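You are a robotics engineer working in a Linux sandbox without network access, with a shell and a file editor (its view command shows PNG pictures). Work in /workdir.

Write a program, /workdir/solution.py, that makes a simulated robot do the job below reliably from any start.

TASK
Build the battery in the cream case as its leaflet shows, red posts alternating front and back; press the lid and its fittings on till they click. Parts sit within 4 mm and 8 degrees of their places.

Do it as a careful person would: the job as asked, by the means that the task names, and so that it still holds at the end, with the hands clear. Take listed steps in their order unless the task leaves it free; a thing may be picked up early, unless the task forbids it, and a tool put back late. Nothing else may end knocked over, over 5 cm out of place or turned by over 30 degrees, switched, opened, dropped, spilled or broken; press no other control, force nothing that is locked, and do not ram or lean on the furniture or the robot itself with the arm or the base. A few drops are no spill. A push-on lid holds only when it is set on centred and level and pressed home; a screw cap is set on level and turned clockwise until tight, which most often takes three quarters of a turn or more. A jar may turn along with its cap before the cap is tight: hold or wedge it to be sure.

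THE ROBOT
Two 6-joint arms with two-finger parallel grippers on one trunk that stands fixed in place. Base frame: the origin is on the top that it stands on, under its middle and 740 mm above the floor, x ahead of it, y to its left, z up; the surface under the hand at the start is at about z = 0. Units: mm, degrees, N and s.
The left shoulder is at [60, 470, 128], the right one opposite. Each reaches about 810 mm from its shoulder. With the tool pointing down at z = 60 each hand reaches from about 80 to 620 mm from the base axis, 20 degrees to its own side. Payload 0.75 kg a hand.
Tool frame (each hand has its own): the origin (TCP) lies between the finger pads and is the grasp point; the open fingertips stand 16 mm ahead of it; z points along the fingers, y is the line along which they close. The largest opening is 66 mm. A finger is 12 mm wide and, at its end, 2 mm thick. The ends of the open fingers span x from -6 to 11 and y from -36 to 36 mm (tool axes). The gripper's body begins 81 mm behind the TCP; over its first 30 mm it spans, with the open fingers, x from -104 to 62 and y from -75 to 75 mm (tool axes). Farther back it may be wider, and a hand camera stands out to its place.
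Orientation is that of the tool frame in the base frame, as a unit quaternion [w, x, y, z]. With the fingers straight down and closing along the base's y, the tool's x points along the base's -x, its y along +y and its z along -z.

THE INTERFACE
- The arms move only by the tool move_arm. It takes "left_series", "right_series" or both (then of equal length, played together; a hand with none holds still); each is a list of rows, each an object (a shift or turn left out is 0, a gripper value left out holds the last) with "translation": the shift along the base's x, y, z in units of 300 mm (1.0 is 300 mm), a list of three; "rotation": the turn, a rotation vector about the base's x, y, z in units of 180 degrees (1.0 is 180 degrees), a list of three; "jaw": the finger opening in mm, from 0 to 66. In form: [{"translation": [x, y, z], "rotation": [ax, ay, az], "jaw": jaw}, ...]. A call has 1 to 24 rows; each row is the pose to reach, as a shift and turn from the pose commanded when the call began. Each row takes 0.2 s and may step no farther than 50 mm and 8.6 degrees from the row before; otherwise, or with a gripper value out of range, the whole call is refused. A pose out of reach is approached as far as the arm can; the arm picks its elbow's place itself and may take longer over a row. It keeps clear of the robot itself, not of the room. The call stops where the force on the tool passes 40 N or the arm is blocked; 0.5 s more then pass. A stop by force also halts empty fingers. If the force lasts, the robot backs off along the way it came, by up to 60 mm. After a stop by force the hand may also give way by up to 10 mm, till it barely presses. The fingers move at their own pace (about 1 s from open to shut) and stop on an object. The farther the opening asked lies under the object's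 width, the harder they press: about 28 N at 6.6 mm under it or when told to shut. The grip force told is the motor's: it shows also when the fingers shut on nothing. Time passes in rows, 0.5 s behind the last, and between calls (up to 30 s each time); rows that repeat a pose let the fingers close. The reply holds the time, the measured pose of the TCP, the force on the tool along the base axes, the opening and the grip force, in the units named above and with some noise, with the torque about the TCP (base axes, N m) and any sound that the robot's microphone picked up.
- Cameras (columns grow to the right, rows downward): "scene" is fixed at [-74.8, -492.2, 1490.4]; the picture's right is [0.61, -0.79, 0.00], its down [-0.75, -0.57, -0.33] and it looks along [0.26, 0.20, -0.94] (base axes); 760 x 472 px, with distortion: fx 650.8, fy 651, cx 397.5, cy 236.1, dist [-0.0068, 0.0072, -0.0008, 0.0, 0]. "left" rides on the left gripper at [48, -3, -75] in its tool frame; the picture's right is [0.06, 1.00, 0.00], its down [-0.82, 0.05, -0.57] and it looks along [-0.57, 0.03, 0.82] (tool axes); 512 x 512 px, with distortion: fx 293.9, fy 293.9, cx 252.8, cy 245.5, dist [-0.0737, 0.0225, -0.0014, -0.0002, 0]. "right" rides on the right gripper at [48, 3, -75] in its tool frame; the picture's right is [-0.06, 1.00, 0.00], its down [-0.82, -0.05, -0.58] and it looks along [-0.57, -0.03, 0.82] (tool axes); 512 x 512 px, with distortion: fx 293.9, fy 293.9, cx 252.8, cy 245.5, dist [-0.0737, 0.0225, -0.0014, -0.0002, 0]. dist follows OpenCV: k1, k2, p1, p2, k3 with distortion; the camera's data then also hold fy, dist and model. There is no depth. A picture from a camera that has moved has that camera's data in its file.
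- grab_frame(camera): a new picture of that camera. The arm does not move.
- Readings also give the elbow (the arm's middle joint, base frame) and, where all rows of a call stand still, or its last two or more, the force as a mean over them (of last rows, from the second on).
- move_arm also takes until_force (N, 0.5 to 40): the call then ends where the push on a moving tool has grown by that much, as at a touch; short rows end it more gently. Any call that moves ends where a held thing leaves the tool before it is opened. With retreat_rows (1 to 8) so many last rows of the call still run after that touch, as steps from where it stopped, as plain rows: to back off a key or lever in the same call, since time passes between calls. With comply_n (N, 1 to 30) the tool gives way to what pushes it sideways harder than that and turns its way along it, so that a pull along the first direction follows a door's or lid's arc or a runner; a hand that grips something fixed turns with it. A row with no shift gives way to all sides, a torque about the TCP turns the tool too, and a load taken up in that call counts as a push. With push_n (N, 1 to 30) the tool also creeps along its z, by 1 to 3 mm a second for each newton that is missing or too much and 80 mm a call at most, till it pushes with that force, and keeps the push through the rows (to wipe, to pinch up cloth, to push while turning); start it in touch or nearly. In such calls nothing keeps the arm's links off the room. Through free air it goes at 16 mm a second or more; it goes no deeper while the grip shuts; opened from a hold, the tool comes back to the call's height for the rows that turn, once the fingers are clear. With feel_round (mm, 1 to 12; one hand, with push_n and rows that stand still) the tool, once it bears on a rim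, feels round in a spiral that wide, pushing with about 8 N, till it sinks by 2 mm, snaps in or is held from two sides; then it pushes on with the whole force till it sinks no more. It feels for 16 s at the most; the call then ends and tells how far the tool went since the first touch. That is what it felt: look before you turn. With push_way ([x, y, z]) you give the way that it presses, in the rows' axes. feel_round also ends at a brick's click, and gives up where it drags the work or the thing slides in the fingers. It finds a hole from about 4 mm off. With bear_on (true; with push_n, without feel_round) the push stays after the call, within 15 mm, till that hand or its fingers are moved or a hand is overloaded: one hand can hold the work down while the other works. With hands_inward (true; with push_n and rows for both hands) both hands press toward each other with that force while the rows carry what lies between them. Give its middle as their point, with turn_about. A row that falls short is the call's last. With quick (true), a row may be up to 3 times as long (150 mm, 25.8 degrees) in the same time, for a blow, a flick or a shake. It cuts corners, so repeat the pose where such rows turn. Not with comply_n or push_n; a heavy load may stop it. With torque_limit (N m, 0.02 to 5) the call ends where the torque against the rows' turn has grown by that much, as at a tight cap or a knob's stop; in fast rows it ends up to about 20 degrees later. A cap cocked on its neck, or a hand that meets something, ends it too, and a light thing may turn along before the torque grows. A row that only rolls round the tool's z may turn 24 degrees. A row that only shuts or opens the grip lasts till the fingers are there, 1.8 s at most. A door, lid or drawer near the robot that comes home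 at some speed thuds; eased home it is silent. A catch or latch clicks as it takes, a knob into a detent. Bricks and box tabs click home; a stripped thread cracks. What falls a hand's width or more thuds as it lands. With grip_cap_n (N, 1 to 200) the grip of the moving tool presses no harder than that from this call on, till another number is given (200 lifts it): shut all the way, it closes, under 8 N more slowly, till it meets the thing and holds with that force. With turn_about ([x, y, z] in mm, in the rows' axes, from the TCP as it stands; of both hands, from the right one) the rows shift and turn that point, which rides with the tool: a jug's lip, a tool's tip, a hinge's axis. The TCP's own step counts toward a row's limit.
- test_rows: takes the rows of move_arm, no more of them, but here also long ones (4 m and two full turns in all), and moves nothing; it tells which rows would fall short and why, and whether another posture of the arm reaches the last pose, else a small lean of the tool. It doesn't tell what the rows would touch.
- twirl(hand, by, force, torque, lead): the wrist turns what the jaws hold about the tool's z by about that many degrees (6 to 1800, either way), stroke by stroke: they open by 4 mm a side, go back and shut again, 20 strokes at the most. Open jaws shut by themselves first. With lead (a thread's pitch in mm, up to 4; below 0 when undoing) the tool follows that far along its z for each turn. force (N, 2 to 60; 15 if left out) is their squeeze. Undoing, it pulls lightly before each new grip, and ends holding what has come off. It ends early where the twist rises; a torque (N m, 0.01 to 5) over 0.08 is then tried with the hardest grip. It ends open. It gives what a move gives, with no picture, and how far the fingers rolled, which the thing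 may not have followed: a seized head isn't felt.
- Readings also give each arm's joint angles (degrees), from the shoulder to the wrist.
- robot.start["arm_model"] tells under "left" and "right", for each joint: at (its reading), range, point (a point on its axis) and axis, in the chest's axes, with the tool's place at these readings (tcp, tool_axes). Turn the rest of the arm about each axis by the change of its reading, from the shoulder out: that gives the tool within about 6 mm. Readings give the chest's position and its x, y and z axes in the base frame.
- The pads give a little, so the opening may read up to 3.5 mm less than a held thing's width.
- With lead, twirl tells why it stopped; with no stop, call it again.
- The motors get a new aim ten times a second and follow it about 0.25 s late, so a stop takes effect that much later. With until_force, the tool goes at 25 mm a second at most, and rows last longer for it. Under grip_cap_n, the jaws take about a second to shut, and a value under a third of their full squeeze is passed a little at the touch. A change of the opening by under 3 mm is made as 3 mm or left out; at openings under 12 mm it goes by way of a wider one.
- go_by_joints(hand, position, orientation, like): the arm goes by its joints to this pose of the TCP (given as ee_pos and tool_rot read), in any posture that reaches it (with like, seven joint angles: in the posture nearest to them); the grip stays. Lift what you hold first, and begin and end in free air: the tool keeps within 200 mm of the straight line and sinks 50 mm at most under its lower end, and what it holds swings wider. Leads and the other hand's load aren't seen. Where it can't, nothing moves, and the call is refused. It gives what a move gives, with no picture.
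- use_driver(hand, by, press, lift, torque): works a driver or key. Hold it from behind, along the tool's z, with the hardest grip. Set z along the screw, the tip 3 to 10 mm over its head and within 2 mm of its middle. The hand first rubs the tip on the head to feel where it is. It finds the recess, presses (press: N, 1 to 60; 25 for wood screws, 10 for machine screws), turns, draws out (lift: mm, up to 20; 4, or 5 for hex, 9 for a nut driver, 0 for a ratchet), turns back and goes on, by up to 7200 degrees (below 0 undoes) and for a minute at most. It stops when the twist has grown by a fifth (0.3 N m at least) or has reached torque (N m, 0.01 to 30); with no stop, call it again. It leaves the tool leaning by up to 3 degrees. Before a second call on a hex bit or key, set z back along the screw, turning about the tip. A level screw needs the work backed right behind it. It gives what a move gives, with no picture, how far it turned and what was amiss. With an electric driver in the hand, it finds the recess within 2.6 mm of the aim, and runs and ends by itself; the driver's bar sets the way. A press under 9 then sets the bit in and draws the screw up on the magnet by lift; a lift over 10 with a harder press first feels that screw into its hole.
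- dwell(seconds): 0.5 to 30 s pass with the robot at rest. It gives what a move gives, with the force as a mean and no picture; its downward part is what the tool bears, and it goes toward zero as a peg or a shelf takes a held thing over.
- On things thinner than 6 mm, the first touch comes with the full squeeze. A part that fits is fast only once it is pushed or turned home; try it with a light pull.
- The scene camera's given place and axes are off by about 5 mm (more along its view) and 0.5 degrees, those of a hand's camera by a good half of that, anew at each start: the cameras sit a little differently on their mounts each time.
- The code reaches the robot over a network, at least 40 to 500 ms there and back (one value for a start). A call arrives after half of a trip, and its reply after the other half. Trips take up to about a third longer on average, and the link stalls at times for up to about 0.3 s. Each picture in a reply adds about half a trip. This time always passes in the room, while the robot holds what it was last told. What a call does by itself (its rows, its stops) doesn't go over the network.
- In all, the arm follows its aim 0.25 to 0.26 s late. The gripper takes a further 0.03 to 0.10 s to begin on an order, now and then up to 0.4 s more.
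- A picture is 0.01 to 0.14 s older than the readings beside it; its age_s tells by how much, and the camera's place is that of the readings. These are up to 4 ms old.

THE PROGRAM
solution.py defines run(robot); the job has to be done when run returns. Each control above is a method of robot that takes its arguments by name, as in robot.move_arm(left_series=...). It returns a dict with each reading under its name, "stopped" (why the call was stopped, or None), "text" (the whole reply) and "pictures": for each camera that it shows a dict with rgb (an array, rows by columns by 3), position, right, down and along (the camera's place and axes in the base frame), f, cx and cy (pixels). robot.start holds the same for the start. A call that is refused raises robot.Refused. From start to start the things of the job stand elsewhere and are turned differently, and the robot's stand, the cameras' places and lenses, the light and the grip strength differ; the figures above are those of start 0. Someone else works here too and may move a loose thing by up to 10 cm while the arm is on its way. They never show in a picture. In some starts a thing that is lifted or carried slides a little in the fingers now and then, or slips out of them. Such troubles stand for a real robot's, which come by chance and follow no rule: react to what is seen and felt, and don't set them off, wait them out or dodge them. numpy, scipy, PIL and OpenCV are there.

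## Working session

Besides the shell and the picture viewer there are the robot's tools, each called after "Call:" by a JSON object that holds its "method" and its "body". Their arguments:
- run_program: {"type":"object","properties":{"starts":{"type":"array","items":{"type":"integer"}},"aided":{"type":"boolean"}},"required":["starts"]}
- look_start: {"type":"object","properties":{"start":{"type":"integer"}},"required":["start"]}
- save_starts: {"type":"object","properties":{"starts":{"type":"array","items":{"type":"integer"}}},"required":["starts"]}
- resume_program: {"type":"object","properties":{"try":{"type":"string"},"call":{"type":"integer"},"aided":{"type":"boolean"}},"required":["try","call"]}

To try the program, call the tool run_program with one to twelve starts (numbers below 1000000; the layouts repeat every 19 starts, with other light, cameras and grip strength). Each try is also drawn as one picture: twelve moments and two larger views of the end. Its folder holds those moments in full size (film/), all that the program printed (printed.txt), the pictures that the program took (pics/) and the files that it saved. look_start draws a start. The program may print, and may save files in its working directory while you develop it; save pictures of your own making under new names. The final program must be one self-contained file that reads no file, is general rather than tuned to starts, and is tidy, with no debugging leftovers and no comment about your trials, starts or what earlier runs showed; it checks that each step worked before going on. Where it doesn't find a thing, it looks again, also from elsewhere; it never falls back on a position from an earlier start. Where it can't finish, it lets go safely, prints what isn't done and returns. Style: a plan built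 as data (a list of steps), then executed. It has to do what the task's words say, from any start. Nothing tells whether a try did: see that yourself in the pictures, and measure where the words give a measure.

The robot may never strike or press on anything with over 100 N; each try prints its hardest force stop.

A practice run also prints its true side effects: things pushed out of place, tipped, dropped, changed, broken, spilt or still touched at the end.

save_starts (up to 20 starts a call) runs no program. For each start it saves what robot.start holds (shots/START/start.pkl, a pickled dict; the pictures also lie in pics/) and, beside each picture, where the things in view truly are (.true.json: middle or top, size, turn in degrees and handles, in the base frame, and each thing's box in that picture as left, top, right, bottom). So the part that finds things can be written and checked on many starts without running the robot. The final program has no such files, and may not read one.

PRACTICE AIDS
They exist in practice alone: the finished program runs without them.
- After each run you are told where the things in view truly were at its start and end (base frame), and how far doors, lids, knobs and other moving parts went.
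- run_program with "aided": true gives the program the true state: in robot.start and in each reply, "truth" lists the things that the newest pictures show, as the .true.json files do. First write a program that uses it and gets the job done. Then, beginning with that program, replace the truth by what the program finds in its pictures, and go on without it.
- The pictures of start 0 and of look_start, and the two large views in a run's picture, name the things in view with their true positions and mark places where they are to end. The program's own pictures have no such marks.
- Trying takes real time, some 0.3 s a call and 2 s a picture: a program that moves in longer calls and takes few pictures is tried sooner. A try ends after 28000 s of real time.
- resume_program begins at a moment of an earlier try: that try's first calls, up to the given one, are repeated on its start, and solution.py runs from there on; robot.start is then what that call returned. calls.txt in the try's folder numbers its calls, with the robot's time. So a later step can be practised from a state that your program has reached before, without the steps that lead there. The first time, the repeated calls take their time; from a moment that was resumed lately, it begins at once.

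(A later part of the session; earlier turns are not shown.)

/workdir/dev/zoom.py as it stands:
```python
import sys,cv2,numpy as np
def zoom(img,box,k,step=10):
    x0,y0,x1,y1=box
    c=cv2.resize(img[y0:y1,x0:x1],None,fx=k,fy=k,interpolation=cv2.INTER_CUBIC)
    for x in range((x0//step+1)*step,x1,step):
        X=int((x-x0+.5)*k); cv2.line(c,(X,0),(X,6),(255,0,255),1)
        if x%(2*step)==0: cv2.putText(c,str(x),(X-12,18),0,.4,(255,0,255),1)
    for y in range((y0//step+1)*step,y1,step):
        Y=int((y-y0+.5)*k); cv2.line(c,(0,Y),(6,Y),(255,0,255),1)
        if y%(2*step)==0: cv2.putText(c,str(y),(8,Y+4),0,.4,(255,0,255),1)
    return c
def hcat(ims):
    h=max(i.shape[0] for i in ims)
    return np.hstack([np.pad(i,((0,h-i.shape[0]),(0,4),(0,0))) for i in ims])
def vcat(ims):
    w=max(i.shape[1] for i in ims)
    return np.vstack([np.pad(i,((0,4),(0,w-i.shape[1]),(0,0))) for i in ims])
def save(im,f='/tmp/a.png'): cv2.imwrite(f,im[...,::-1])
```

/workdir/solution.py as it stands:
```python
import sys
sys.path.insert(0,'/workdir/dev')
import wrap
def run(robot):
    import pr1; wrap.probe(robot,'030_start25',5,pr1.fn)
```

```bash
cd /workdir/dev; cat parts/p9*.py
```

```text
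# ---------------------------------------------------------------- the job

HOVER = 5.5


class Step:
    """One part to fit: its seat on the case or lid, how far it slides in, its play there, and how far above that
    it is lined up. One that clicks rests a little above its seat before, and has spots on its top to press."""

    def __init__(self, name, kind, on, seat, depth, play, rests=0., press_at=(), hover=HOVER):
        self.name, self.kind, self.on, self.seat = name, kind, on, seat
        self.depth, self.play, self.rests, self.press_at, self.hover = depth, play, rests, press_at, hover


PLAN = (
    [Step('pack in cell %d' % (i + 1), 'pack', 'case', place(CELL_X[i], 0, 5, 180 * (i % 2)), 87, 1.1) for i in (0, 2, 4, 1, 3, 5)]
    + [Step('link from cell %d to %d' % (i + 1, i + 2), 'link', 'case', place(CELL_X[i] + 14, POST_Y * (-1) ** i, 93), 16, 1.6)
       for i in (0, 2, 4, 1, 3)]
    + [Step('pillar on cell %d' % (i + 1), 'pillar', 'case', place(CELL_X[i], -POST_Y, 93), 16, 1.6) for i in (0, 5)]
    + [Step('lid', 'lid', 'case', place(0, 0, 88), 4, 1.1, 1.3, [(x, 5, 39) for x in (0, -56, 56)], hover=32),
       Step('charge eye', 'eye', 'lid', place(14, -26, 29), 8, 1., 5.7, [(0, 0, 20)])]
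    + [Step('vent strip at the %s end' % end, 'strip', 'lid', place(x, 9, 31), 8, 1., 1.5, [(x, 0, 20) for x in (0, -26, 26)])
       for end, x in (('+', -42), ('-', 42))]
    + [Step(kind, kind, 'lid', place(x, -POST_Y, 27), 20, 1.2, 3, [(0, 0, 23)]) for kind, x in (('red cap', -70), ('black cap', 70))]
)


class NoPlan(Trouble):
    """There is no way to go on with things as they are known."""


class Fitter(Scout):
    """Carries out the steps of the plan."""

    def __init__(self, bench):
        super().__init__(bench)
        self.clicked = []

    def see_base(self, base, view):
        """Finds the case or the lid anew in a picture that shows only a part of it. True where it was found."""
        others = self.bench.neighbours(base.T, [view], base)
        fit = refine([view], base.shape, base.T, spread((1.2, 1.2, .5), (.15, .15, .4)), others)
        if fit.count > 25 and fit.score < .62:
            wider = locate([view], base.shape, base.T, spread((5, 5, .5), (.15, .15, 2.5)), others, good=.65)
            fit = wider if wider.score > fit.score + .05 else fit
        note('  base %.2f %d' % (fit.score, fit.count), tw(inv(base.T) @ fit.T))
        if fit.count > 25 and fit.score > .45:
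            self.bench.put(self.bench.case, fit.T @ inv(base.seat) if base.on else fit.T)
            return fit.count > (30 if fit.score > .7 else 60)
        return False

    def fetch(self, step):
        """Takes a part for this step into the right hand, if need be after moving it or its neighbour to a better spot."""
        for _ in range(6):
            parts = sorted((part for part in self.bench.loose(step.kind) if not part.lost),
                           key=lambda part: len(part.tried) + np.linalg.norm(part.middle - SHOULDER['right']) / 500)
            if not parts:
                raise NoPlan('no %s is to be found' % step.kind)
            for part in parts:
                plan = self.plan_for_seat(part, step)
                if plan:
                    note('  direct', tw(part.T), round(plan.cost, 1), round(tilt_of(plan.hold)))
                    return self.pick(part, plan)
            planners = self.plan_relay, self.plan_turning, self.plan_tow, self.plan_push, self.plan_clearing
            remedy = next(filter(None, (planner(part, step) for planner in planners for part in parts)), None)
            if remedy is None:
                break
            remedy()
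        raise NoPlan('no %s can be gripped where it lies' % step.kind)

    def bring(self, arm, step, again):
        """Carries the held part over its seat. Where it hides all of what it goes on, or did not go in before,
        looks at both from beside the case."""
        base, part = self.bench.base(step), self.held
        seatings = self.seatings(arm, part, self.in_hand, arm.width, step)
        if not seatings:
            raise Trouble('the %s cannot be seated as it is held' % part.kind)
        seat = seatings[0][1]

        def above(aside=0):
            T = shifted(base.T @ place(y=aside) @ seat @ inv(self.in_hand), z=step.depth + 25)
            return self.raised(arm, T, self.travel_height(part.kind, self.in_hand))
        beside = [aside for aside in (115, -115) if np.isfinite(self.stance(arm, above(aside), arm.width, self.bench.obstacles(part)))]
        for aside in beside + [0] if again or step.kind == 'lid' else [0] + beside:
            self.travel(arm, above(aside))
            view = arm.look(2)
            self.see_held(arm, view, *(1.5, 2, 0) * bool(aside and again))
            if self.see_base(base, view):
                if aside:
                    self.travel(arm, above())
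                return seat
        self.bench.lose(self.bench.case)
        raise Trouble('the case is not where it was')

    def height(self, arm, step, seat):
        """How far the held part is above its seat."""
        return (inv(self.bench.base(step).T @ seat) @ arm.tool @ self.in_hand)[2, 3]

    def line_up(self, arm, step, seat, gap):
        """Brings the held part to that gap above the mouth of its seat, by what the camera shows of both."""
        base, kind = self.bench.base(step), KINDS[step.kind]
        for attempt in range(8):
            view = arm.look(2)
            f1 = self.see_held(arm, view)
            self.see_base(base, view)
            mouth = base.T @ shifted(seat, z=step.depth)
            note('  see %.2f' % f1.score, tw(inv(mouth) @ self.held.T))
            if arm.reply['right_wrist_force'][2] > 25:
                raise Trouble('something is in the way of the %s' % step.kind)
            if arm.correct(mouth @ inv(self.in_hand), self.in_hand[:3, 3], gap, step.play * (.55 + .06 * attempt),
                           5 if kind.round else .8 * abs(kind.points[:, :2]).max(), gap == step.hover):
                return

    def enter(self, arm, step, seat):
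        """Lines the held part up above its seat and lets it in. False where it lands on a rim."""
        if not arm.line(shifted(self.bench.base(step).T @ seat @ inv(self.in_hand), z=step.depth + step.hover + 1.5), 15):
            raise Trouble('something is in the way of the %s' % step.kind)
        for gap in sorted({step.hover, HOVER}, reverse=True):
            self.line_up(arm, step, seat, gap)
        for mm in (6.5 + min(self.height(arm, step, seat) - step.depth, 9), 4):
            arm.sink(self.in_hand[:3, 3], mm)
            self.check_held()
            note('  sunk %.1f' % (step.depth - self.height(arm, step, seat)), arm.reply['right_wrist_force'])
            if step.depth - self.height(arm, step, seat) > min(3.5, step.depth / 6):
                return True
        return False

    def lower(self, arm, step, seat):
        """Lets the part down into its seat. True where it got there, or as near as it does before it clicks."""
        base = self.bench.base(step)
        for slack in (2.2, 5.5):
            arm.line(shifted(base.T @ seat @ inv(self.in_hand), z=-2), 12, free=False)
            f1 = self.see_held(arm, arm.look(2), 1.5, 1.5)
            note('  lowered %.2f' % f1.score, tw(inv(base.T @ seat) @ self.held.T), arm.reply['right_wrist_force'], arm.reply['stopped'])
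            if self.height(arm, step, seat) < step.rests + slack:
                return True
        return False

    def insert(self, arm, step):
        """Brings the held part into its seat and presses it if it is to click; where it sticks, tries a little aside."""
        clicks = arm.clicks
        for attempt, aside in enumerate(((0, 0), (0, 0), (1, 0), (-1, 0), (0, 1), (0, -1))):
            seat = self.held.seat = self.bring(arm, step, attempt > 0)
            if self.enter(arm, step, shifted(seat, *np.multiply(aside, step.play))) and self.lower(arm, step, seat):
                if step.press_at and arm.clicks <= clicks:
                    arm.press(self.in_hand[:3, 3])
                if not step.press_at or self.height(arm, step, seat) < step.rests + 1.2:
                    return
            if step.press_at and arm.clicks > clicks:
                return
            self.rise(arm, step.depth + step.hover + 15)
        raise Trouble('the %s does not go in' % step.kind)

    def press_with_fingertips(self, arm, part, step):
        """Presses a fitting home from above with the shut fingers."""
        obstacles, clicks = self.bench.obstacles(part), arm.clicks
        for spot in step.press_at:
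            point = apply(part.T, spot)
            tools = [pose(R, point - R @ TIPS) for R in (pointing(yaw_of(part.T) + yaw, lean) for yaw in range(0, 360, 90) for lean in (0, 12, -12))]
            costs = [self.stance(arm, T, 0, obstacles) + (tilt_of(T) - 180) ** 2 / 400 + .1 * abs(arm.model.joints(T)[5] - arm.q[5]) for T in tools]
            if arm.clicks <= clicks and np.isfinite(min(costs)):
                T = tools[np.argmin(costs)]
                self.travel(arm, self.raised(arm, T, self.travel_height()), 0)
                arm.line(shifted(T, z=step.rests + 6), 15)
                arm.settle(shifted(T, z=step.rests + 6), TIPS)
                arm.line(shifted(T, z=step.rests - 1), 6, free=False)
                arm.press(TIPS)
                self.rise(arm)

    def inspect(self, arm, part, widely=False):
        """Looks, from here and if need be from elsewhere, where the case has got to, and how the part sits on it."""
        bench, kind, views = self.bench, KINDS[part.kind], []
        tools = [self.viewpoint(arm, apply(part.T, 2 * kind.middle), 215, pointing(yaw, lean)) for yaw in range(-180, 180, 30) for lean in (-15, 0, 15)]
        tools = sorted((T for T in tools if T is not None), key=lambda T: abs(arm.model.joints(T) - arm.q).max())
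        for T in tools[:1] + tools[5::6][:2]:
            views.append(self.look_from(arm, T))
            found = self.see_base(bench.lid if bench.lid.on else bench.case, views[-1])
            doubt = spread((1.2, 1.2, 1.5), (.7, .7, .01 if kind.round else 1.5))
            fit = locate(views, part.shape, part.T, doubt * (1 + 3 * widely), bench.neighbours(part.T, views, part), searches=2 * widely)
            note('  inspect %.2f %d' % (fit.score, fit.count), tw(inv(part.T) @ fit.T))
            if found and fit.score > .42:
                break
        return fit

    def fit(self, step):
        """Fits one part, and checks it by eye and, if it is to click, by ear."""
        bench, arm, base = self.bench, self.bench.right, self.bench.base(step)
        self.fetch(step)
        part, clicks, doubt = self.held, arm.clicks, None
        part.seat = None
        try:
            self.insert(arm, step)
            self.release(arm, min(arm.width + 9, 62))
        except Slipped as error:
            if part.seat is None or np.hypot(*(part.T - base.T @ part.seat)[:2, 3]) > 10:
                raise
            doubt = error
            self.rise(arm)
        part.on = base
        bench.put(base, base.T)
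        try:
            seen = self.inspect(arm, part).score > (.36 if doubt else .26)
            if step.press_at and arm.clicks <= clicks and (seen or not doubt):
                self.press_with_fingertips(arm, part, step)
                fit = self.inspect(arm, part, arm.clicks <= clicks)
                seen, part.T = fit.score > .4, fit.T if arm.clicks <= clicks else part.T
        except (Trouble, arm.robot.Refused):
            seen = not doubt
        if not (arm.clicks > clicks if step.press_at else seen):
            part.on, part.lost = None, not seen
            raise doubt or Trouble('the %s does not sit home' % step.kind)
        self.clicked += [(part, step)] * bool(step.press_at)

    def secure(self):
        """Where a catch was heard to let go again, presses each fitting once more. True where all are home."""
        arm = self.bench.right
        for part, step in self.clicked:
            if arm.clicks + self.bench.left.clicks < len(self.clicked):
                self.press_with_fingertips(arm, part, step)
        return arm.clicks + self.bench.left.clicks >= len(self.clicked)

    def recover(self, afresh):
        """Frees the hands and finds what has gone astray; afresh, it looks over the whole bench."""
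        if self.held:
            self.put_back()
        for arm in (self.bench.right, self.bench.left):
            self.rise(arm)
        if afresh:
            self.look_round()
        self.find_lost()

    def carry_out(self, step):
        troubles = []
        while len(troubles) < 7 and sum(isinstance(trouble, NoPlan) for trouble in troubles) < 2:
            try:
                if troubles:
                    self.recover(isinstance(troubles[-1], NoPlan))
                return self.fit(step)
            except (Trouble, self.bench.right.robot.Refused) as error:
                troubles.append(error)
                note('TROUBLE', step.name, error)
        raise Trouble(troubles[-1])

    def clear_hands(self):
        for action in [self.put_back] * bool(self.held) + [lambda: self.park(self.bench.right), lambda: self.park(self.bench.left)]:
            try:
                action()
            except (Trouble, self.bench.right.robot.Refused) as error:
                print('While clearing the hands:', error)


def run(robot):
    fitter, steps = Fitter(Bench(robot, [step.kind for step in PLAN])), list(PLAN)
    try:
        fitter.prepare()
        fitter.find_lost()
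        while steps:
            fitter.carry_out(steps[0])
            steps.pop(0)
        print('The battery is built.' if fitter.secure() else 'Not done: a fitting has come loose again.')
    except (Trouble, robot.Refused) as error:
        print('Stopped: %s. Not done: %s.' % (error, ', '.join(step.name for step in steps) or 'pressing a loose fitting home'))
    fitter.clear_hands()
```

```bash
cd /workdir/dev; cat parts/p3*.py; cat wrap.py; cat build.py
```

```text
# ---------------------------------------------------------------- moving an arm

LIGHT = np.array([1, 0, 0, 1, 1, 1], bool)  # the joints that bear little weight
SHAKE = np.radians([.6, -.6, .5, -.5, .4, -.4, .3, -.3, .2, -.2, 0])


class Trouble(Exception):
    """A step did not go as meant."""


class Arm:
    """One arm, moved between true poses. Its aim leads the joints by their sag and their friction."""

    def __init__(self, robot, hand):
        self.robot, self.hand = robot, hand
        self.model = Calibration(hand, robot.start)
        self.trim, self.shaken = np.zeros(6), np.zeros(6, bool)
        self.load, self.squeeze = 0., 200
        self.wall = -565
        self.clicks = 0
        self.note(robot.start)
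        self.aim, self.adrift = self.q, True

    def note(self, reply):
        self.reply = reply
        self.q = backward(self.hand, read_pose(reply, self.hand))
        self.width = reply[self.hand + '_width']
        self.listen(reply)

    def listen(self, reply):
        """Counts the catches that were heard to take, less those that let go again."""
        heard = str(reply.get('heard'))
        self.clicks += heard.count('snap') + heard.count('click') - heard.count('pop')

    @property
    def tool(self):
        return self.model.tool(self.q)

    def elbow_room(self, q):
        """How far the upper arm's corner, which swings out behind the shoulder, keeps from the wall at the right."""
        return SHOULDER[self.hand][1] + 300 * np.sin(q[1]) * np.sin(q[0]) - 45 - self.wall

    def anchor(self, T):
        """Goes to a pose by the robot's own planner, after which the commanded pose is known."""
        turn = Rotation.from_matrix(T[:3, :3]).as_quat()[[3, 0, 1, 2]]
        self.note(self.robot.go_by_joints(hand=self.hand, position=T[:3, 3].tolist(), orientation=turn.tolist()))
        self.aim, self.adrift = backward(self.hand, T), False

    def levers(self, q, point):
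        """How a point that rides with the tool shifts, and how the tool turns, with each joint."""
        tool, frames = self.model.chain(q)
        axes = np.array([F[:3, k] for F, k in zip(frames, AXES)])
        return np.c_[np.cross(axes, apply(tool, point) - np.array(frames)[:6, :3, 3]), axes].T

    def play(self, q):
        """Middle and half width of the band in which each joint comes to rest beside its aim."""
        fore = abs(np.sin(q[1] + q[2]))
        shoulder = .1 + (.58 + .34 * self.load) * abs(np.sin(q[1] + .2) + fore)
        elbow = .1 + (.36 + .4 * self.load) * fore
        roll, pitch = -self.levers(q, (0, 0, 0))[2, 3:5] / HAND_LENGTH * np.add((.45, .2), .72 * self.load)
        return (np.radians([.05, shoulder, elbow, roll - .03, pitch - .08, 0]) + self.trim,
                np.radians([.14, .12 + .55 * shoulder, .15 + .42 * elbow, .17, .22, .25]))

    def rows(self, aims):
        origin = forward(self.hand, self.aim)
        return [{'translation': ((T[:3, 3] - origin[:3, 3]) / 300).tolist(),
                 'rotation': (Rotation.from_matrix(T[:3, :3] @ origin[:3, :3].T).as_rotvec() / np.pi).tolist()}
                for T in (forward(self.hand, aim) for aim in aims)]

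    def send(self, aims, jaw=None, **options):
        """One call. False where it was stopped or fell short; after that the aim is only a guess."""
        rows = self.rows(aims)
        if jaw is not None:
            rows = [dict(row, jaw=float(np.clip(jaw, 0, 66))) for row in rows]
        self.note(self.robot.move_arm(**{self.hand + '_series': rows}, **options))
        done = not self.reply['stopped'] and 'out of reach' not in self.reply['text']
        self.aim = aims[-1]
        if not done:
            self.aim, self.adrift = self.q - (0 if 'measured one' in self.reply['text'] else self.play(self.q)[0]), True
        return done

    def allows(self, path):
        """Whether the robot would follow these joint angles without meeting itself."""
        picks = np.unique(np.linspace(0, len(path) - 1, 24).round().astype(int))
        try:
            reply = self.robot.test_rows(**{self.hand + '_series': self.rows([path[i] for i in picks])})
        except self.robot.Refused:
            return True
        return 'would fall short' not in reply['text']

    def split(self, a, b, mm=36, degrees=7.):
        """Even steps from one set of joint angles to another, none too long for a row. An outstretched arm goes
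        slowly, or its friction would be taken for a push."""
        count = 1
        while True:
            path = [a + (b - a) * i / count for i in range(count + 1)]
            poses = [forward(self.hand, q) for q in path]
            worst = np.max([np.divide(apart(A, B), (mm, degrees)) for A, B in zip(poses, poses[1:])])
            pace = np.clip((np.degrees(min(a[2], b[2])) - 30 - 14 * self.load) / 4, 2.5 - self.load, 12)
            worst = max(worst, (np.degrees(abs(b - a)) / (12, pace * (2 - self.load), pace, 12, 12, 12)).max() / count)
            if worst <= 1:
                return path[1:]
            count = int(count * worst) + 1

    def straight(self, A, B, step=30):
        distance, angle = apart(A, B)
        count = int(max(distance / step, angle / 6)) + 1
        return [self.model.joints(between(A, B, (i + 1) / count)) for i in range(count)]

    def follow(self, path, jaw=None, free=True):
        """Runs through a list of joint angles. In free air it learns how far the joints now sag."""
        start = last = self.q
        way, aims, self.shaken = np.zeros(6), [self.aim], np.zeros(6, bool)
        for q in path:
            moves = abs(q - last) > np.radians(.15)
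            way, last = np.where(moves, np.sign(q - last), way), np.where(moves, q, last)
            sag, band = self.play(q)
            aims += self.split(aims[-1], q - sag + way * band, 48, 8.3)
        for first in range(1, len(aims), 21):
            if not self.send(aims[first:first + 21], jaw):
                return False
        if free:
            self.learn(way * ((self.q - start) * way > np.radians(.8)))
        return True

    def learn(self, way):
        if self.adrift:
            return
        sag, band = self.play(self.q)
        lag = self.q - self.aim - sag
        self.trim = self.trim + ~LIGHT * np.where(way != 0, .5 * (lag + way * band), lag - lag.clip(-band, band))

    def line(self, T, step=30, free=True):
        return self.follow(self.straight(self.tool, T, step), free=free)

    def nudge(self, turn, free=True, shake=False):
        """Turns some joints a little, their play taken up first; the others are left without strain.
        Those to shake swing about their aim, ever less, and so come to rest right on it."""
        sag, band = self.play(self.q)
        way, pull = np.sign(turn), self.aim + sag - self.q
        pull = np.where(way == 0, pull.clip(-.5 * band, .5 * band), way * np.maximum(pull * way, .9 * band))
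        aim = self.q - sag + np.where(shake, 0, pull) + turn
        done = self.send(self.split(self.aim, aim, 10) + [aim + swing * shake for swing in SHAKE if np.any(shake)])
        if free and not done:
            raise Trouble('the %s hand has met something' % self.hand)
        if free:
            self.learn(way * (np.arange(6) == 2))

    def sink(self, point, mm):
        """Lowers a point that rides with the tool by the shoulder alone."""
        self.nudge(-np.eye(6)[1] * mm / self.levers(self.q, point)[2, 1], free=False)

    def correct(self, T, point, above=0., within=1., span=30., finely=False):
        """One correction toward a pose, judged at a point that rides with the tool and a span around it. With above,
        the point is to stay that much higher, where the shoulder alone can lower it. True where none was needed.
        Elbow and forearm make no small turns well, so the wrist makes up for them."""
        self.trim = self.trim + .7 * self.shaken * (self.q - self.aim - self.play(self.q)[0])
        low = self.q.copy()
        for _ in range(3):
            tool, J = self.model.tool(low), self.levers(low, point)
            miss = np.r_[apply(T, point) - apply(tool, point), untwist(T @ inv(tool))[3:]]
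            low[1] += miss[2] / J[2, 1]
        if np.linalg.norm(miss[:3]) > 30 or np.linalg.norm(miss[3:]) > .3:
            raise Trouble('the %s hand is far from where it should be' % self.hand)
        turn, shake = np.zeros(6), LIGHT & finely & (not self.shaken.any())
        if np.linalg.norm(miss * (1, 1, 0, 0, 0, span)) > within or np.degrees(np.linalg.norm(miss[3:5])) > 1.5 or shake.any():
            used = abs(np.linalg.solve(J, miss)) >= np.radians([0, 0, .8 * np.cos(low[3]) ** 2, .5, 0, 0])
            weights = np.array([1, 1, 1, 10, 10, 100])
            turn[used] = np.linalg.lstsq(weights[:, None] * J[:, used], weights * miss, rcond=None)[0]
            matters = abs(turn) * np.linalg.norm(J.T * (1, 1, 1, 40, 40, span), axis=1) > .4 * within
            shake |= LIGHT & finely & matters
            turn[LIGHT & ~matters & ~shake] = 0
        turn[1] += low[1] - self.q[1] + above / J[2, 1]
        if abs(turn[1] * J[2, 1]) < .8 + min(.25 * above, 2):
            turn[1] = 0
        if turn.any():
            self.shaken = shake if shake.any() else self.shaken & (turn == 0)
            self.nudge(turn, shake=shake)
        return not turn.any()

    def settle(self, T, point=(0, 0, 0), within=1.2, rounds=4):
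        return any(self.correct(T, point, 0, within) for _ in range(rounds))

    def press(self, point):
        """Pushes straight down ever harder, each joint by its share so that the tool does not tilt, till
        something clicks; then eases off."""
        aim, felt, clicks = self.q - self.play(self.q)[0], 0, self.clicks
        for force in (12, 19, 25, 29, 32, 35):
            aim = aim - SOFTNESS * self.levers(self.q, point)[2] / 1000 * np.clip(force - felt, 0, 12)
            tool = self.tool #dev
            done = self.send(self.split(self.aim, aim, 8) + [aim])
            felt = self.reply[self.hand + '_wrist_force'][2]
            note('   press', force, self.reply[self.hand + '_wrist_force'], tw(inv(tool) @ self.tool), self.clicks)
            if self.clicks > clicks or not done:
                break
        self.send(self.split(self.aim, .4 * self.aim + .6 * (self.q - self.play(self.q)[0])))

    def jaws(self, width, force=200):
        self.send([self.aim] * 2, width, **({} if force == self.squeeze else {'grip_cap_n': force}))
        self.squeeze = force
        return self.width

    def look(self, margin=4):
        """A new picture of this arm's camera, with the fingers masked."""
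        reply = self.robot.grab_frame(camera=self.hand)
        picture = reply['pictures'][self.hand]
        self.listen(reply)
        self.q = backward(self.hand, camera_pose(picture) @ inv(self.model.mount))
        view = View(picture, self.tool @ self.model.eye)
        view.mask_fingers(self.model.eye, self.width, margin)
        view.q, view.hand = self.q, self.hand
        return view
"""dev wrapper: records, checkpoints"""
import lab,pickle,time,traceback,os,numpy as np
from lab import Rec,note,tw
def instrument():
    S={}
    import signal
    def boom(*a): raise Exception('cpu guard')
    try: signal.signal(signal.SIGPROF,boom); signal.setitimer(signal.ITIMER_PROF,1200)
    except Exception as e: note('no timer',e)
    look=lab.Arm.look; vf=open('views.pkl','wb')
    def look2(self,margin=4):
        v=look(self,margin); F=S.get('F')
        parts=[(p.kind,p.T,p.lost,p.on is not None,p is F.held) for p in F.bench.parts] if F else []
        if F and F.held: parts=[(k,F.plan.arm.tool@F.in_hand if h else T,l,o,h) for k,T,l,o,h in parts]
        pickle.dump((Rec.now.n,self.hand,v.T,self.model.eye,self.width,margin,parts),vf); vf.flush(); return v
    lab.Arm.look=look2
    init=lab.Fitter.__init__
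    def init2(self,b): init(self,b); S['F']=self
    lab.Fitter.__init__=init2
    co=lab.Fitter.carry_out
    def co2(self,step,*a,**k):
        i=lab.PLAN.index(step); S['F']=self
        pickle.dump((Rec.now.n,self),open('ck%02d.pkl'%i,'wb'))
        note('STEP',i,step.name,'cpu %.0f'%time.process_time()); return co(self,step,*a,**k)
    lab.Fitter.carry_out=co2
    return S
def run(robot):
    rb=Rec(robot); S=instrument()
    try: lab.run(rb)
    except Exception: note(traceback.format_exc()); print(traceback.format_exc()[-600:])
    note('END cpu %.0f'%time.process_time())
    if 'F' in S: pickle.dump((rb.n,S['F']),open('ckend.pkl','wb'))
    robot.grab_frame(camera='scene')
def resume(robot,run,i,last=99):
    rb=Rec(robot); S=instrument(); n,F=pickle.load(open('/workdir/runs/%s/ck%02d.pkl'%(run,i),'rb')); rb.n=n; S['F']=F
    F.bench.left.robot=F.bench.right.robot=rb
    for a in (F.bench.left,F.bench.right): a.__dict__.setdefault("squeeze",200)
    try:
        for step in lab.PLAN[i:last+1]: F.carry_out(step)
    except Exception: note(traceback.format_exc()); print(traceback.format_exc()[-600:])
    note('END'); robot.grab_frame(camera='scene')
def drops(robot,kinds=('link','pillar','eye','strip','red cap','black cap','lid')):
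    """lets go of each kind once, on purpose, to practise the recovery"""
    todo=list(kinds)+['pillar','strip','pack']; rng=np.random.default_rng(int(abs(robot.start['right_ee_pos'][0])*10))
    rise=lab.Hands.rise; pick=lab.Hands.pick; S={'on':False}
    def pick2(self,part,plan):
        S['on']=part.kind in todo and lab.tilt_of(part.T)<10 and len(part.tried)==0
        try: return pick(self,part,plan)
        finally: S['on']=False
    def rise2(self,arm,straight=35):
        if S['on'] and self.held:
            S['on']=False; todo.remove(self.held.kind); h=rng.uniform(45,130); note('DROP',self.held.kind,round(h))
            up=lab.shifted(arm.tool,z=35); arm.follow(arm.straight(arm.tool,up,15)+arm.straight(up,self.raised(arm,up,up[2,3]+h-35)))
            w=arm.width; arm.follow(arm.straight(arm.tool,self.raised(arm,lab.shifted(arm.tool,*rng.uniform(-25,25,2)),arm.tool[2,3]+70),20),66); arm.jaws(0); self.check_held()
        return rise(self,arm,straight)
    co=lab.Fitter.carry_out
    def co2(self,step):
        try: return co(self,step)
        except lab.Trouble as e:
            note('TROUBLE GAVE UP',step.name,e)
            if step.kind in ('pack','lid'): raise
            if self.held: self.put_back()
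            P=self.bench.loose(step.kind); self.bench.parts.remove(max(P,key=lambda p:(p.lost,len(p.tried))))
    lab.Hands.pick=pick2; lab.Hands.rise=rise2; lab.Fitter.carry_out=co2; Rec.calls=3000; Rec.wall=6000
    run(robot)
def probe(robot,run,i,fn):
    rb=Rec(robot); S=instrument(); n,F=pickle.load(open('/workdir/runs/%s/ck%02d.pkl'%(run,i),'rb')); rb.n=n; S['F']=F
    F.bench.left.robot=F.bench.right.robot=rb
    try: fn(F)
    except Exception: note(traceback.format_exc()); print(traceback.format_exc()[-600:])
    note('END'); robot.grab_frame(camera='scene')
"""build.py [dev]: writes /workdir/solution.py (final form), or the dev wrapper"""
import sys,glob,re,ast
if len(sys.argv)>1 and sys.argv[1]=='dev':
    open('/workdir/solution.py','w').write("import sys\nsys.path.insert(0,'/workdir/dev')\nimport wrap\ndef run(robot):\n    "+(sys.argv[2] if len(sys.argv)>2 else 'wrap.run(robot)')+"\n"); sys.exit()
src=''.join(open(f).read() for f in sorted(glob.glob('/workdir/dev/parts/p*.py')))
out=[l for l in src.split('\n') if not re.match(r'\s*note\(',l) and not l.rstrip().endswith('#dev')]
src='\n'.join(out).replace('f1 = ','')
ast.parse(src); assert not re.search(r'(?<![.\w])note\(',src.replace('def note(','')) and 'tw(' not in src
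open('/workdir/final.py','w').write(src)
if len(sys.argv)==1: open('/workdir/solution.py','w').write(src)
print(len(out),'lines')
```

```bash
cd /workdir/dev; cat parts/p5*.py parts/p6_*.py
```

```text
# ---------------------------------------------------------------- grips and the room they need

UPRIGHT = np.eye(4)
PADS, TIPS = np.array([2.7, 0, 11]), np.array([2.7, 0, 16])


class Grip:
    """A way to hold a part: the turns of the hand, the place of the pads' middle, the fingertips' lowest height,
    the width held and how much wider the fingers open for it. The hand may lean along the part, roll across
    it and slide along it. All this is given for the part as it rests."""

    def __init__(self, yaws, pads, tips, width, extra, lean=40, rolls=(0,), slides=(0,), rest=UPRIGHT):
        self.width, self.opening, self.holds = width, min(width + extra, 66), []
        for lean, roll, slide, yaw in itertools.product(range(-lean, lean + 1, 10), rolls, slides, yaws):
            R = pointing(yaw, lean) @ rx(np.radians(roll))
            reach = (pads[2] - tips - abs(R[2, :2]) @ (5.75, self.opening / 2 + 2)) / -R[2, 2]
            if reach > 2:
                cost = (lean / 20) ** 2 + abs(roll) / 7 + abs(slide) / 15
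                self.holds.append((inv(rest) @ pose(R, np.add(pads, (slide, 0, 0)) - R @ (2.7, 0, 16 - reach)), cost))


class Kind:
    """A sort of part: its shape and colours, the turns that leave it alike, how it is held, a red mark that
    tells its ends apart, the poses other than standing in which it may come to rest, and the moves that leave
    it looking much alike."""

    def __init__(self, shape, colours, turns, grips, spare_grips=(), load=0., mark=None, falls=(), twins=()):
        self.shape, self.colours, self.turns, self.mark, self.load = shape, colours, turns, mark, load
        self.grips, self.spare_grips, self.falls, self.twins = list(grips), list(spare_grips), list(falls), list(twins)
        self.points = shape.edge_points(np.array([0, 0, 1e3]))[::4, :3]
        self.middle = np.array([0, 0, self.points[:, 2].max() / 2])
        self.span = np.linalg.norm(self.points, axis=1).max()
        self.round = len(turns) > 2


def lying(axis, degrees, height, middle):
    """A part turned over, with a point of its upright axis at a height above the table."""
    R = axis(np.radians(degrees))
    return pose(R, (0, 0, height) - R @ (0, 0, middle))


def round_kind(shape, colours, width, height, pads, tips):
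    turns, side = range(0, 360, 30), lying(ry, 90, width / 2, height / 2)
    spare = [Grip(turns, (0, 0, pads), pads - 7, width, 9, 50), Grip((0, 180), (pads - height / 2, 0, width / 2), 1.8, width, 13, 50, rest=side)]
    return Kind(shape, colours, turns, [Grip(turns, (0, 0, pads), tips, width, 13)], spare, falls=[side], twins=[lying(rx, 180, height, 0)])


def towing_grip(sides, yaws, leans, width, extra):
    """A grip from the side round a pack's posts, or round one of them."""
    grip = Grip((), (), 0, width, extra)
    for side, yaw, lean, way in itertools.product(sides, yaws, leans, (-1, 1)):
        R, z = pointing(yaw, way * lean), 97 if side else np.interp(lean, (75, 120), (87, 99))
        grip.holds.append((pose(R, (0, side * POST_Y, z) - R @ PADS), abs(side) + abs(R[1, 2]) + ((lean - 80) / 30) ** 2))
    return grip


TOWING = [towing_grip((0,), (0, 180), range(45, 121, 15), 58, 8), towing_grip((-1, 1), range(0, 360, 20), (55, 75, 92), 8, 16)]
METAL = ('lead', 'dark')
ON_EDGE = lying(rx, 90, 8.5, 5)
KINDS = {
    'case': Kind(case_shape(), METAL + ('cream', 'blue', 'red'), (0,), [], twins=[place(x) for x in (-28, 28, -56, 56)]),
    'lid': Kind(lid_shape(), ('blue', 'dark', 'red'), (0,), [Grip((0, 180), (-4, 9, 34.5), 29.5, 26, 12, 20)],
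                load=.4, mark=(-70, -POST_Y - 11.5, 27)),
    'pack': Kind(pack_shape(), METAL + ('red', 'cream'), (0,), [Grip((0, 180), (0, 0, 85), 79.5, 58, 8, 20)],
                 [Grip((0, 180), (0, 0, 60), 49, 23, 22, 50, slides=(-24, 0, 24), rest=place(yaw=90)), Grip((0, 180), (0, 0, 85), 78, 58, 8)],
                 load=1., mark=(0, -POST_Y, 81),
                 falls=[lying(axis, side * tilt, height, 52) for side in (-1, 1)
                        for axis, tilt, height in ((ry, 90, 13), (ry, 79, 24), (ry, 58, 38), (ry, 30, 51), (rx, 90, 37))]),
    'strip': Kind(strip_shape(), ('yellow',), (0, 180), [Grip((0, 180), (0, 0, 15.5), 10.5, 18, 13)],
                  [Grip((0, 180), (0, 0, 15), 9, 18, 9, slides=(-25, 0, 25)),
                   Grip((0, 180), (0, 0, 14), 2.5, 21, 9, 20, (-28, 28), (-25, 0, 25))]),
    'link': Kind(link_shape(), METAL, (0, 180), [Grip((0, 180), (0, 0, 7), 2.5, 17, 13)],
                 [Grip((90, 270), (0, 0, 7), 2.5, 46, 11), Grip((0, 180), (0, 0, 7.5), 2.5, 17, 8, slides=(-14, 0, 14)),
                  Grip((0, 180), (0, 0, 9), 2, 18, 8, 20, (-14, 14), (-14, 0, 14)), Grip((0, 180), (0, 0, 10), 5, 10, 13, 20, rest=ON_EDGE),
                  Grip((90, 270), (0, -3.5, 8.5), 2.3, 46, 11, 50, rest=ON_EDGE)],
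                 falls=[ON_EDGE], twins=[ON_EDGE]),
    'pillar': round_kind(pillar_shape(), METAL, 15, 40, 29, 21),
    'eye': round_kind(eye_shape(), ('green',), 16.6, 20, 13, 9),
    'red cap': round_kind(cap_shape((.35, -.67, -.65), 11.8), ('red',), 24, 23, 16, 9),
    'black cap': round_kind(cap_shape(-BRIGHT, 12), METAL, 24, 23, 16, 9),
}

# The gripper's rail, motor, cameras and wrist as boxes in the tool's frame.
HAND_BODY = [((-18, -75, -100), (20, 75, -70)), ((-35, -40, -105), (35, 40, -90)), ((42, -9, -95), (62, 9, -73)),
             ((-112, -25, -140), (-60, 25, -93)), ((-40, -30, -215), (25, 30, -105))]


@functools.lru_cache(64)
def hand_points(width):
    """Points on the gripper, each with the room it is to keep."""
    points = []
    for z in (16, 11, 6, 0, -8, -17, -27, -38, -50, -62):
        x0, x1, y0, y1 = (np.interp(-z, -np.array(FINGER)[:, 0], column) for column in np.array(FINGER)[:, 1:].T)
        points += [(x, side * (width / 2 + y), z, np.interp(-z, (-16, 20), (1, 3)))
                   for side in (-1, 1) for x in np.linspace(x0, x1, 3 if z > -20 else 4) for y in (y0, y1)]
    for low, high in HAND_BODY:
        axes = [np.linspace(a, b, int((b - a) / 22) + 2) for a, b in zip(low, high)]
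        grid = np.stack(np.meshgrid(*axes), -1).reshape(-1, 3)
        points += [(*p, 7) for p in grid[((grid == low) | (grid == high)).any(1)]]
    return np.array(points)


OPEN_HAND = hand_points(66)
RAIL = np.array([(x, y, z) for x in (-18, 20) for y in range(-75, 76, 15) for z in (-100, -70)] + [(2.7, -18, 16), (2.7, 18, 16)])


def from_trunk(T):
    """How far the fingers and their rail keep from where the robot surely would not let them go, round its
    shoulders and its mast. Up to 20 mm from there it may refuse too."""
    points = apply(T, RAIL)[:, :2]
    return min(np.hypot(*(points - (x, y)).T).min() - radius for x, y, radius in ((60, -470, 103), (60, 470, 103), (0, 0, 62)))


def room(points, T, obstacles):
    """What is left at each point, moved by T, of the room it is to keep; 20 mm count as plenty."""
    world = apply(T, points[:, :3])
    low, high = world.min(0) - 30, world.max(0) + 30
    left = np.full(len(points), 20.)
    for shape, where, span in obstacles:
        if (where[:3, 3] > low - span).all() and (where[:3, 3] < high + span).all():
            near = np.linalg.norm(world - where[:3, 3], axis=1) < span + 30
            if near.any():
                left[near] = np.minimum(left[near], shape.distance(apply(inv(where), world[near])) - points[near, 3])
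    return left


def strain(arm, T):
    """0 for an easy posture, growing toward the ends of the joints' ranges, and infinite beyond them."""
    q = arm.model.joints(T)
    spare = np.degrees(np.minimum(q - LOWEST, HIGHEST - q))
    if spare.min() < 0 or arm.elbow_room(q) < 5 or apart(arm.model.tool(q), T)[0] > 1:
        return np.inf
    return ((1 - spare / (10, 10, 25, 10, 15, 12)).clip(0) ** 2).sum() * 3


def tipped(T, tilt=0., lift=14.):
    """The pose of a fallen pack once it has been tipped up over its lower edge to that tilt, and lifted."""
    side = np.sign(T[2, 0])
    R, edge = rz(np.arctan2(-T[0, 1], T[1, 1])) @ ry(-side * np.radians(tilt)), (-11.5 * side, 0, 0)
    return pose(R, apply(T, edge) - R @ edge + (0, 0, lift - 36 * abs(T[2, 1])))


def backed(T, gap):
    """The pose drawn back from what it grips, as nearly straight up as the fingers' faces allow."""
    way = (0, 0, 1) - T[2, 1] * T[:3, 1]
    return shifted(T, *way * gap / way[2])


# ---------------------------------------------------------------- what lies on the bench

class Part:
    """A thing of the job: its pose, unless it is lost, and what it is fitted to."""

    def __init__(self, kind):
        self.kind, self.T, self.lost = kind, None, True
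        self.on, self.seat = None, None
        self.tried = []

    @property
    def shape(self):
        return KINDS[self.kind].shape

    @property
    def solid(self):
        return self.shape, self.T, KINDS[self.kind].span

    @property
    def on_face(self):
        return self.kind == 'pack' and abs(self.T[2, 0]) > .37

    @property
    def middle(self):
        return apply(self.T, KINDS[self.kind].middle)


class Bench:
    """The two arms and all that is known to stand on the bench."""

    def __init__(self, robot, kinds):
        self.left, self.right = Arm(robot, 'left'), Arm(robot, 'right')
        self.parts = [Part(kind) for kind in ['case'] + kinds]
        self.case, self.lid = self.parts[0], self.parts[1 + kinds.index('lid')]
        self.tape, self.spots = np.inf, np.zeros((0, 3))
        self.enclose(place(y=self.right.wall), [(-900, 900, 520)])

    def other(self, arm):
        return self.left if arm is self.right else self.right

    def loose(self, kind=None):
        return [part for part in self.parts if part.on is None and kind in (None, part.kind)]

    def base(self, step):
        return self.lid if step.on == 'lid' else self.case

    def known(self, but=None):
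        return [part for part in self.parts if not part.lost and part is not but]

    def enclose(self, wall, boards):
        """Notes what is fixed: the table, the robot's mast and feet, the wall, and the leaflets, which lean back."""
        table, side, leaflets, lean = Shape(), Shape(), Shape(), np.radians(24)
        table.box(-900, 900, -900, 900, -100, 0)
        table.cylinder(0, 0, 55, 0, 600)
        for x, y, _ in SHOULDER.values():
            table.cylinder(x, y, 100, 0, 20)
            table.cylinder(x, y, 70, 0, 170)
        side.box(-900, 900, -300, 0, 0, 900)
        for y0, y1, x in boards:
            leaflets.box(x * np.cos(lean), x + 200, y0, y1, 0, x * np.sin(lean) + 330)
        self.fixtures = [(table, np.eye(4), 2e3), (side, wall, 2e3), (leaflets, pose(ry(lean)), 2e3)]
        self.right.wall = apply(wall, [(-100, 0, 0), (60, 0, 0)])[:, 1].max()

    def measure(self, chart):
        """Takes from a chart of the whole bench where the mat ends, the tape that bounds this workplace, and bare spots."""
        seen = chart.count(COLOURS, 0) + .01
        mat = cv2.morphologyEx(np.uint8(chart.count(('mat',), 0) / seen > .2), cv2.MORPH_OPEN, np.ones((4, 4)))
        x, y = chart.floor[0, :, 0], chart.floor[:, 0, 1]
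        ends = y[mat.argmax(0)]
        near, far = (np.median(ends[abs(x - at) < 80]) for at in (260, 440))
        slope = np.clip((far - near) / 180, -.08, .08)
        feet = np.maximum(x[-1 - mat[:, ::-1].argmax(1)], 500)
        feet = cv2.morphologyEx(cv2.medianBlur(np.float32(feet), 5), cv2.MORPH_CLOSE, np.ones((91, 1)))
        feet = feet.ravel()[:len(y) // 10 * 10].reshape(-1, 10).min(1) // 6 * 6
        cuts = np.r_[0, np.nonzero(np.diff(feet))[0] + 1, len(feet)]
        self.enclose(place(260, near, 0, np.degrees(slope)), [(y[10 * i], y[10 * j - 1] + 2, feet[i]) for i, j in zip(cuts, cuts[1:])])
        stripe = (chart.count(('yellow',), 0) / seen > .5).mean(1) * (y > 100)
        self.tape = y[stripe.argmax()] if stripe.max() > .15 else np.inf
        mat |= chart.covered([part.solid for part in self.known() if abs(part.T[2, 3]) < 3], 12)
        clear = cv2.distanceTransform(mat, cv2.DIST_L2, 3) * chart.CELL
        self.spots = np.dstack([chart.floor[..., :2], clear])[::8, ::8].reshape(-1, 3)

    def is_bare(self, points):
        """Whether there is only mat, or a known part, under all of these points."""
        return (np.linalg.norm(points[:, None, :2] - self.spots[:, :2], axis=2) < self.spots[:, 2]).any(1).all()

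    def obstacles(self, but=None):
        return self.fixtures + [part.solid for part in self.known(but)]

    def is_taken(self, kind, T, but=None):
        """Whether a part at T would lie within another."""
        core = apply(T, KINDS[kind].middle + .6 * (KINDS[kind].points - KINDS[kind].middle))
        return any((other.shape.distance(apply(inv(other.T), core)) < 0).mean() > .15 for other in self.known(but))

    def neighbours(self, T, views, but=None):
        """The parts that may hide a thing at T in these views."""
        eyes = np.array([view.T[:3, 3] for view in views])
        rays = (eyes[:, None] + np.linspace(.4, 1, 8)[:, None] * (T[:3, 3] - eyes)[:, None]).reshape(-1, 3)
        return [(other.shape, other.T) for other in self.known(but) if np.linalg.norm((rays - other.T[:3, 3])[:, :2], axis=1).min() < 110]

    def put(self, part, T):
        """Notes a part's pose, and that of all that is fitted to it."""
        part.T, part.lost = twist(untwist(T)), False
        for other in self.parts:
            if other.on is part:
                self.put(other, part.T @ other.seat)

    def lose(self, part):
        part.lost = True
        for other in self.parts:
            if other.on is part:
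                self.lose(other)

    def fit(self, part, T, views, mm, good=.5):
        """The part's best pose within about that many millimetres of T."""
        kind, fallen = KINDS[part.kind], tilt_of(T) > 20
        height, rock = (mm, .7 * mm) if part.kind == 'pack' else (.3, 2) if fallen else (.6, .5)
        world = carried(spread((mm, mm, height), (rock, rock, 1.5 * mm)), pose(T[:3, :3].T, kind.middle))
        free = np.diag([1, 1, 1, 1, 1, not kind.round])
        others = self.neighbours(T, views, part)
        fit = locate(views, part.shape, T, free @ world @ free + spread(.01, .01), others, good + .15 * fallen,
                     widths=(6, 4, 3, 2, 1.5, 1, 1)[2 * (mm < 4):])
        if part.kind == 'pack' and tilt_of(fit.T) < 6:
            level = place(*apply(fit.T, (0, 0, 85)) - (0, 0, 85), yaw_of(fit.T))
            level = refine(views, part.shape, level, spread(2, (.3, .3, 2)), others)
            return level if level.score > fit.score - .05 else fit
        return fit

    def likeness(self, part, T, views):
        """The share of a part's edges that is found at T in pictures from afar, which need not quite agree."""
        fits = [refine([view], part.shape, T, spread(1.5, .01), self.neighbours(T, views, part), widths=(2, 1.5, 1)) for view in views]
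        return sum(fit.score * fit.count for fit in fits) / max(sum(fit.count for fit in fits), 150)

    def confirm(self, part, views, mm):
        """Notes where exactly these pictures show a part; the last of them has to show it by itself."""
        fit = self.fit(part, part.T, views, mm)
        last = refine(views[-1:], part.shape, fit.T, spread(.7, .1), self.neighbours(fit.T, views, part), widths=(1.5, 1))
        note('confirm', part.kind, round(fit.score, 2), fit.count, round(last.score, 2), last.count, tw(inv(part.T) @ fit.T))
        if fit.score < (.38 if mm > 2 else .3) or (last.count > 30 and last.score < .28):
            self.lose(part)
            raise Trouble('the %s is not where it was' % part.kind)
        self.put(part, fit.T)
```

```bash
cd /workdir/dev; cat ../runs/030_start23/notes.txt | cut -c1-220 | tail -30; cat ../runs/030_start23/printed.txt | tail; cat lab.py | head -40; cat m4.py; cat n.sh; df -h /workdir | tail -1; du -sh /workdir/runs
```

```text
   6    8   sighting 0.89 [0.]
   8   11   sighting 0.91 [0. 1.]
  10   14   sighting 0.89 [1. 2. 2.]
  12   16   sighting 0.91 [1. 2. 2. 1.]
  14   20   sighting 0.89 [2. 1. 6. 1. 1.]
  16   22   sighting 0.91 [2. 1. 4. 2. 3. 1.]
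  18   26   sighting 0.89 [1. 1. 4. 2. 4. 2. 2.]
  20   28   sighting 0.92 [1. 2. 4. 3. 4. 2. 3. 1.]
  25   45   sighting 0.89 [1. 3. 4. 6. 4. 2. 2. 2. 5.]
  25   45   travel -4.241032017235511 idth: 65.9
right_gripper_force: 0.1
right_joint angles: [112.8, -4.5, 0.0, 119.1, -52.1, 82.1, 116.3]
right_elbow: [46.0, -437.1, 432.0]
right joints allow a turn about the tool's z of: [50.0, -290.0]
chest position: [-0.0, -0.1, 128.0]
chest axes: [[1.0, 0.0, 0.0], [0.0, 1.0, 0.0], [0.0, 0.0, 1.0]]
  27   50 END cpu 4
Stopped: no free way for the right arm. Not done: pack in cell 1, pack in cell 3, pack in cell 5, pack in cell 2, pack in cell 4, pack in cell 6, link from cell 1 to 2, link from cell 3 to 4, link from cell 5 to 6, link from cell 2 to 3, link from cell 4 to 5, pillar on cell 1, pillar on cell 6, lid, charge eye, vent strip at the + end, vent strip at the - end, red cap, black cap.
import os,sys; os.environ['OPENBLAS_NUM_THREADS']='1'
sys.path.insert(0,'/workdir/dev')
import glob as _g, pickle, time
for _f in sorted(_g.glob('/workdir/dev/parts/p*.py')): exec(compile(open(_f).read(),_f,'exec'))
np.set_printoptions(precision=2,suppress=True,linewidth=170)
from rec import Rec,load
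from zoom import *
def known(arm,s):
    c,W=pickle.load(open('/workdir/dev/g5.pkl','rb'))[s,arm.hand]; arm.model.adopt(c.x.copy()); return W
def draw(view,items,k=2,pad=15,crop=True,others=()):
    O=[outline(view,sh,T,[o for o in list(items)+list(others) if o[1] is not T]) for sh,T in items]; uv=np.vstack([o[1] for o in O])
    rgb=view.rgb.clip(0,255).astype(np.uint8)
    if len(uv)==0: return rgb
    lo=np.maximum(uv.min(0)-pad,0).astype(int) if crop else np.zeros(2,int); hi=np.minimum(uv.max(0)+pad,view.size).astype(int) if crop else view.size
    im=cv2.resize(rgb[lo[1]:hi[1],lo[0]:hi[0]],None,fx=k,fy=k,interpolation=cv2.INTER_CUBIC)
    for P,uv,n,hue in O:
        if len(P)==0: continue
        off,w=nearest_steps(view,uv,n,hue,1)
        for u,o,ww in zip(uv,off,w):
            p=((u-lo+.5)*k-.5)*16; cv2.circle(im,(int(p[0]),int(p[1])),16,(0,255,0) if ww>0 and abs(o)<1 else (255,0,255),-1,cv2.LINE_AA,4)
    return im
def tw(T): v=untwist(T); return np.r_[v[:3],np.degrees(v[3:])]
def logviews(path,s,h='right'):
    L=load(path); m=Calibration(h,L[0][2]); c,W=pickle.load(open('/workdir/dev/g5.pkl','rb'))[s,h]; m.adopt(c.x); out=[]; last=L[0][2]
    for n,k,r in L:
        if 'time' in r: last=r
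        if n=='grab_frame' and k['camera']==h:
            p=r['pictures'][h]; q=backward(h,camera_pose(p)@inv(m.mount)); v=View(p,m.tool(q)@m.eye); v.mask_fingers(m.eye,last[h+'_width'],4); v.q=q; v.tool=m.tool(q); v.truth=r.get('truth'); out.append(v)
    return out,W,m
_nf=[None]
def note(*a):
    if _nf[0] is None: _nf[0]=open("notes.txt" if "runs" in os.getcwd() else "/tmp/notes.txt","w")
    print(*(['%4d %4.0f'%(Rec.now.n,Rec.now.last['time'])] if Rec.now else []),*a,file=_nf[0],flush=True)
"""m4.py RUNNO: troubles, stops, sounds, moved bystanders"""
from rec import load
import glob,sys,numpy as np,collections
for r in sorted(glob.glob('/workdir/runs/%s_*'%sys.argv[1])):
    L=load(r+'/log.pkl'); N=open(r+'/notes.txt').read().splitlines()
    S=collections.defaultdict(list)
    for i,(n,k,x) in enumerate(L):
        if x.get('heard'): S[x['heard']].append(i)
    print('==',r.split('/')[-1],N[-1].split()[-1],'cpu',{k:len(v) if k=='snap' else v for k,v in S.items()},'relays',sum('relay' in l for l in N),'push',sum('push' in l for l in N),'sunk',sum('sunk' in l for l in N),'lowered',sum('lowered' in l for l in N))
    for l in N:
        if 'TROUBLE' in l or 'Error' in l: print('  ',l[:140])
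    for i,(n,k,x) in enumerate(L):
        h='left' if 'left_series' in k else 'right'
        if x.get('stopped'): print('   stop',i,x['stopped'][8:75],[round(v) for v in x[h+'_ee_pos']],[round(v) for v in x[h+'_joint angles']])
    first={}
    for i,(n,k,x) in enumerate(L):
        for t in x.get('truth') or []:
            if any(w in t['name'] for w in ('boot','nut','spacer','leaflet','rack','valve','refilled','tray')) and 'middle' in t:
                P=first.setdefault(t['name'],[])
                if all(np.linalg.norm(np.subtract(t['middle'],p))>2.5 for p in P):
                    P.append(t['middle'])
                    if i>140: print('   moved?',i,t['name'],t['middle'])
awk -v a=$2 -v b=$3 '$1>=a && $1<=b' /workdir/runs/$1/notes.txt | grep -v "${4:-find\|base}" | sed 's/  */ /g' | cut -c1-150
/dev/vda        252G   14G   69G  17% /
12G	/workdir/runs
```

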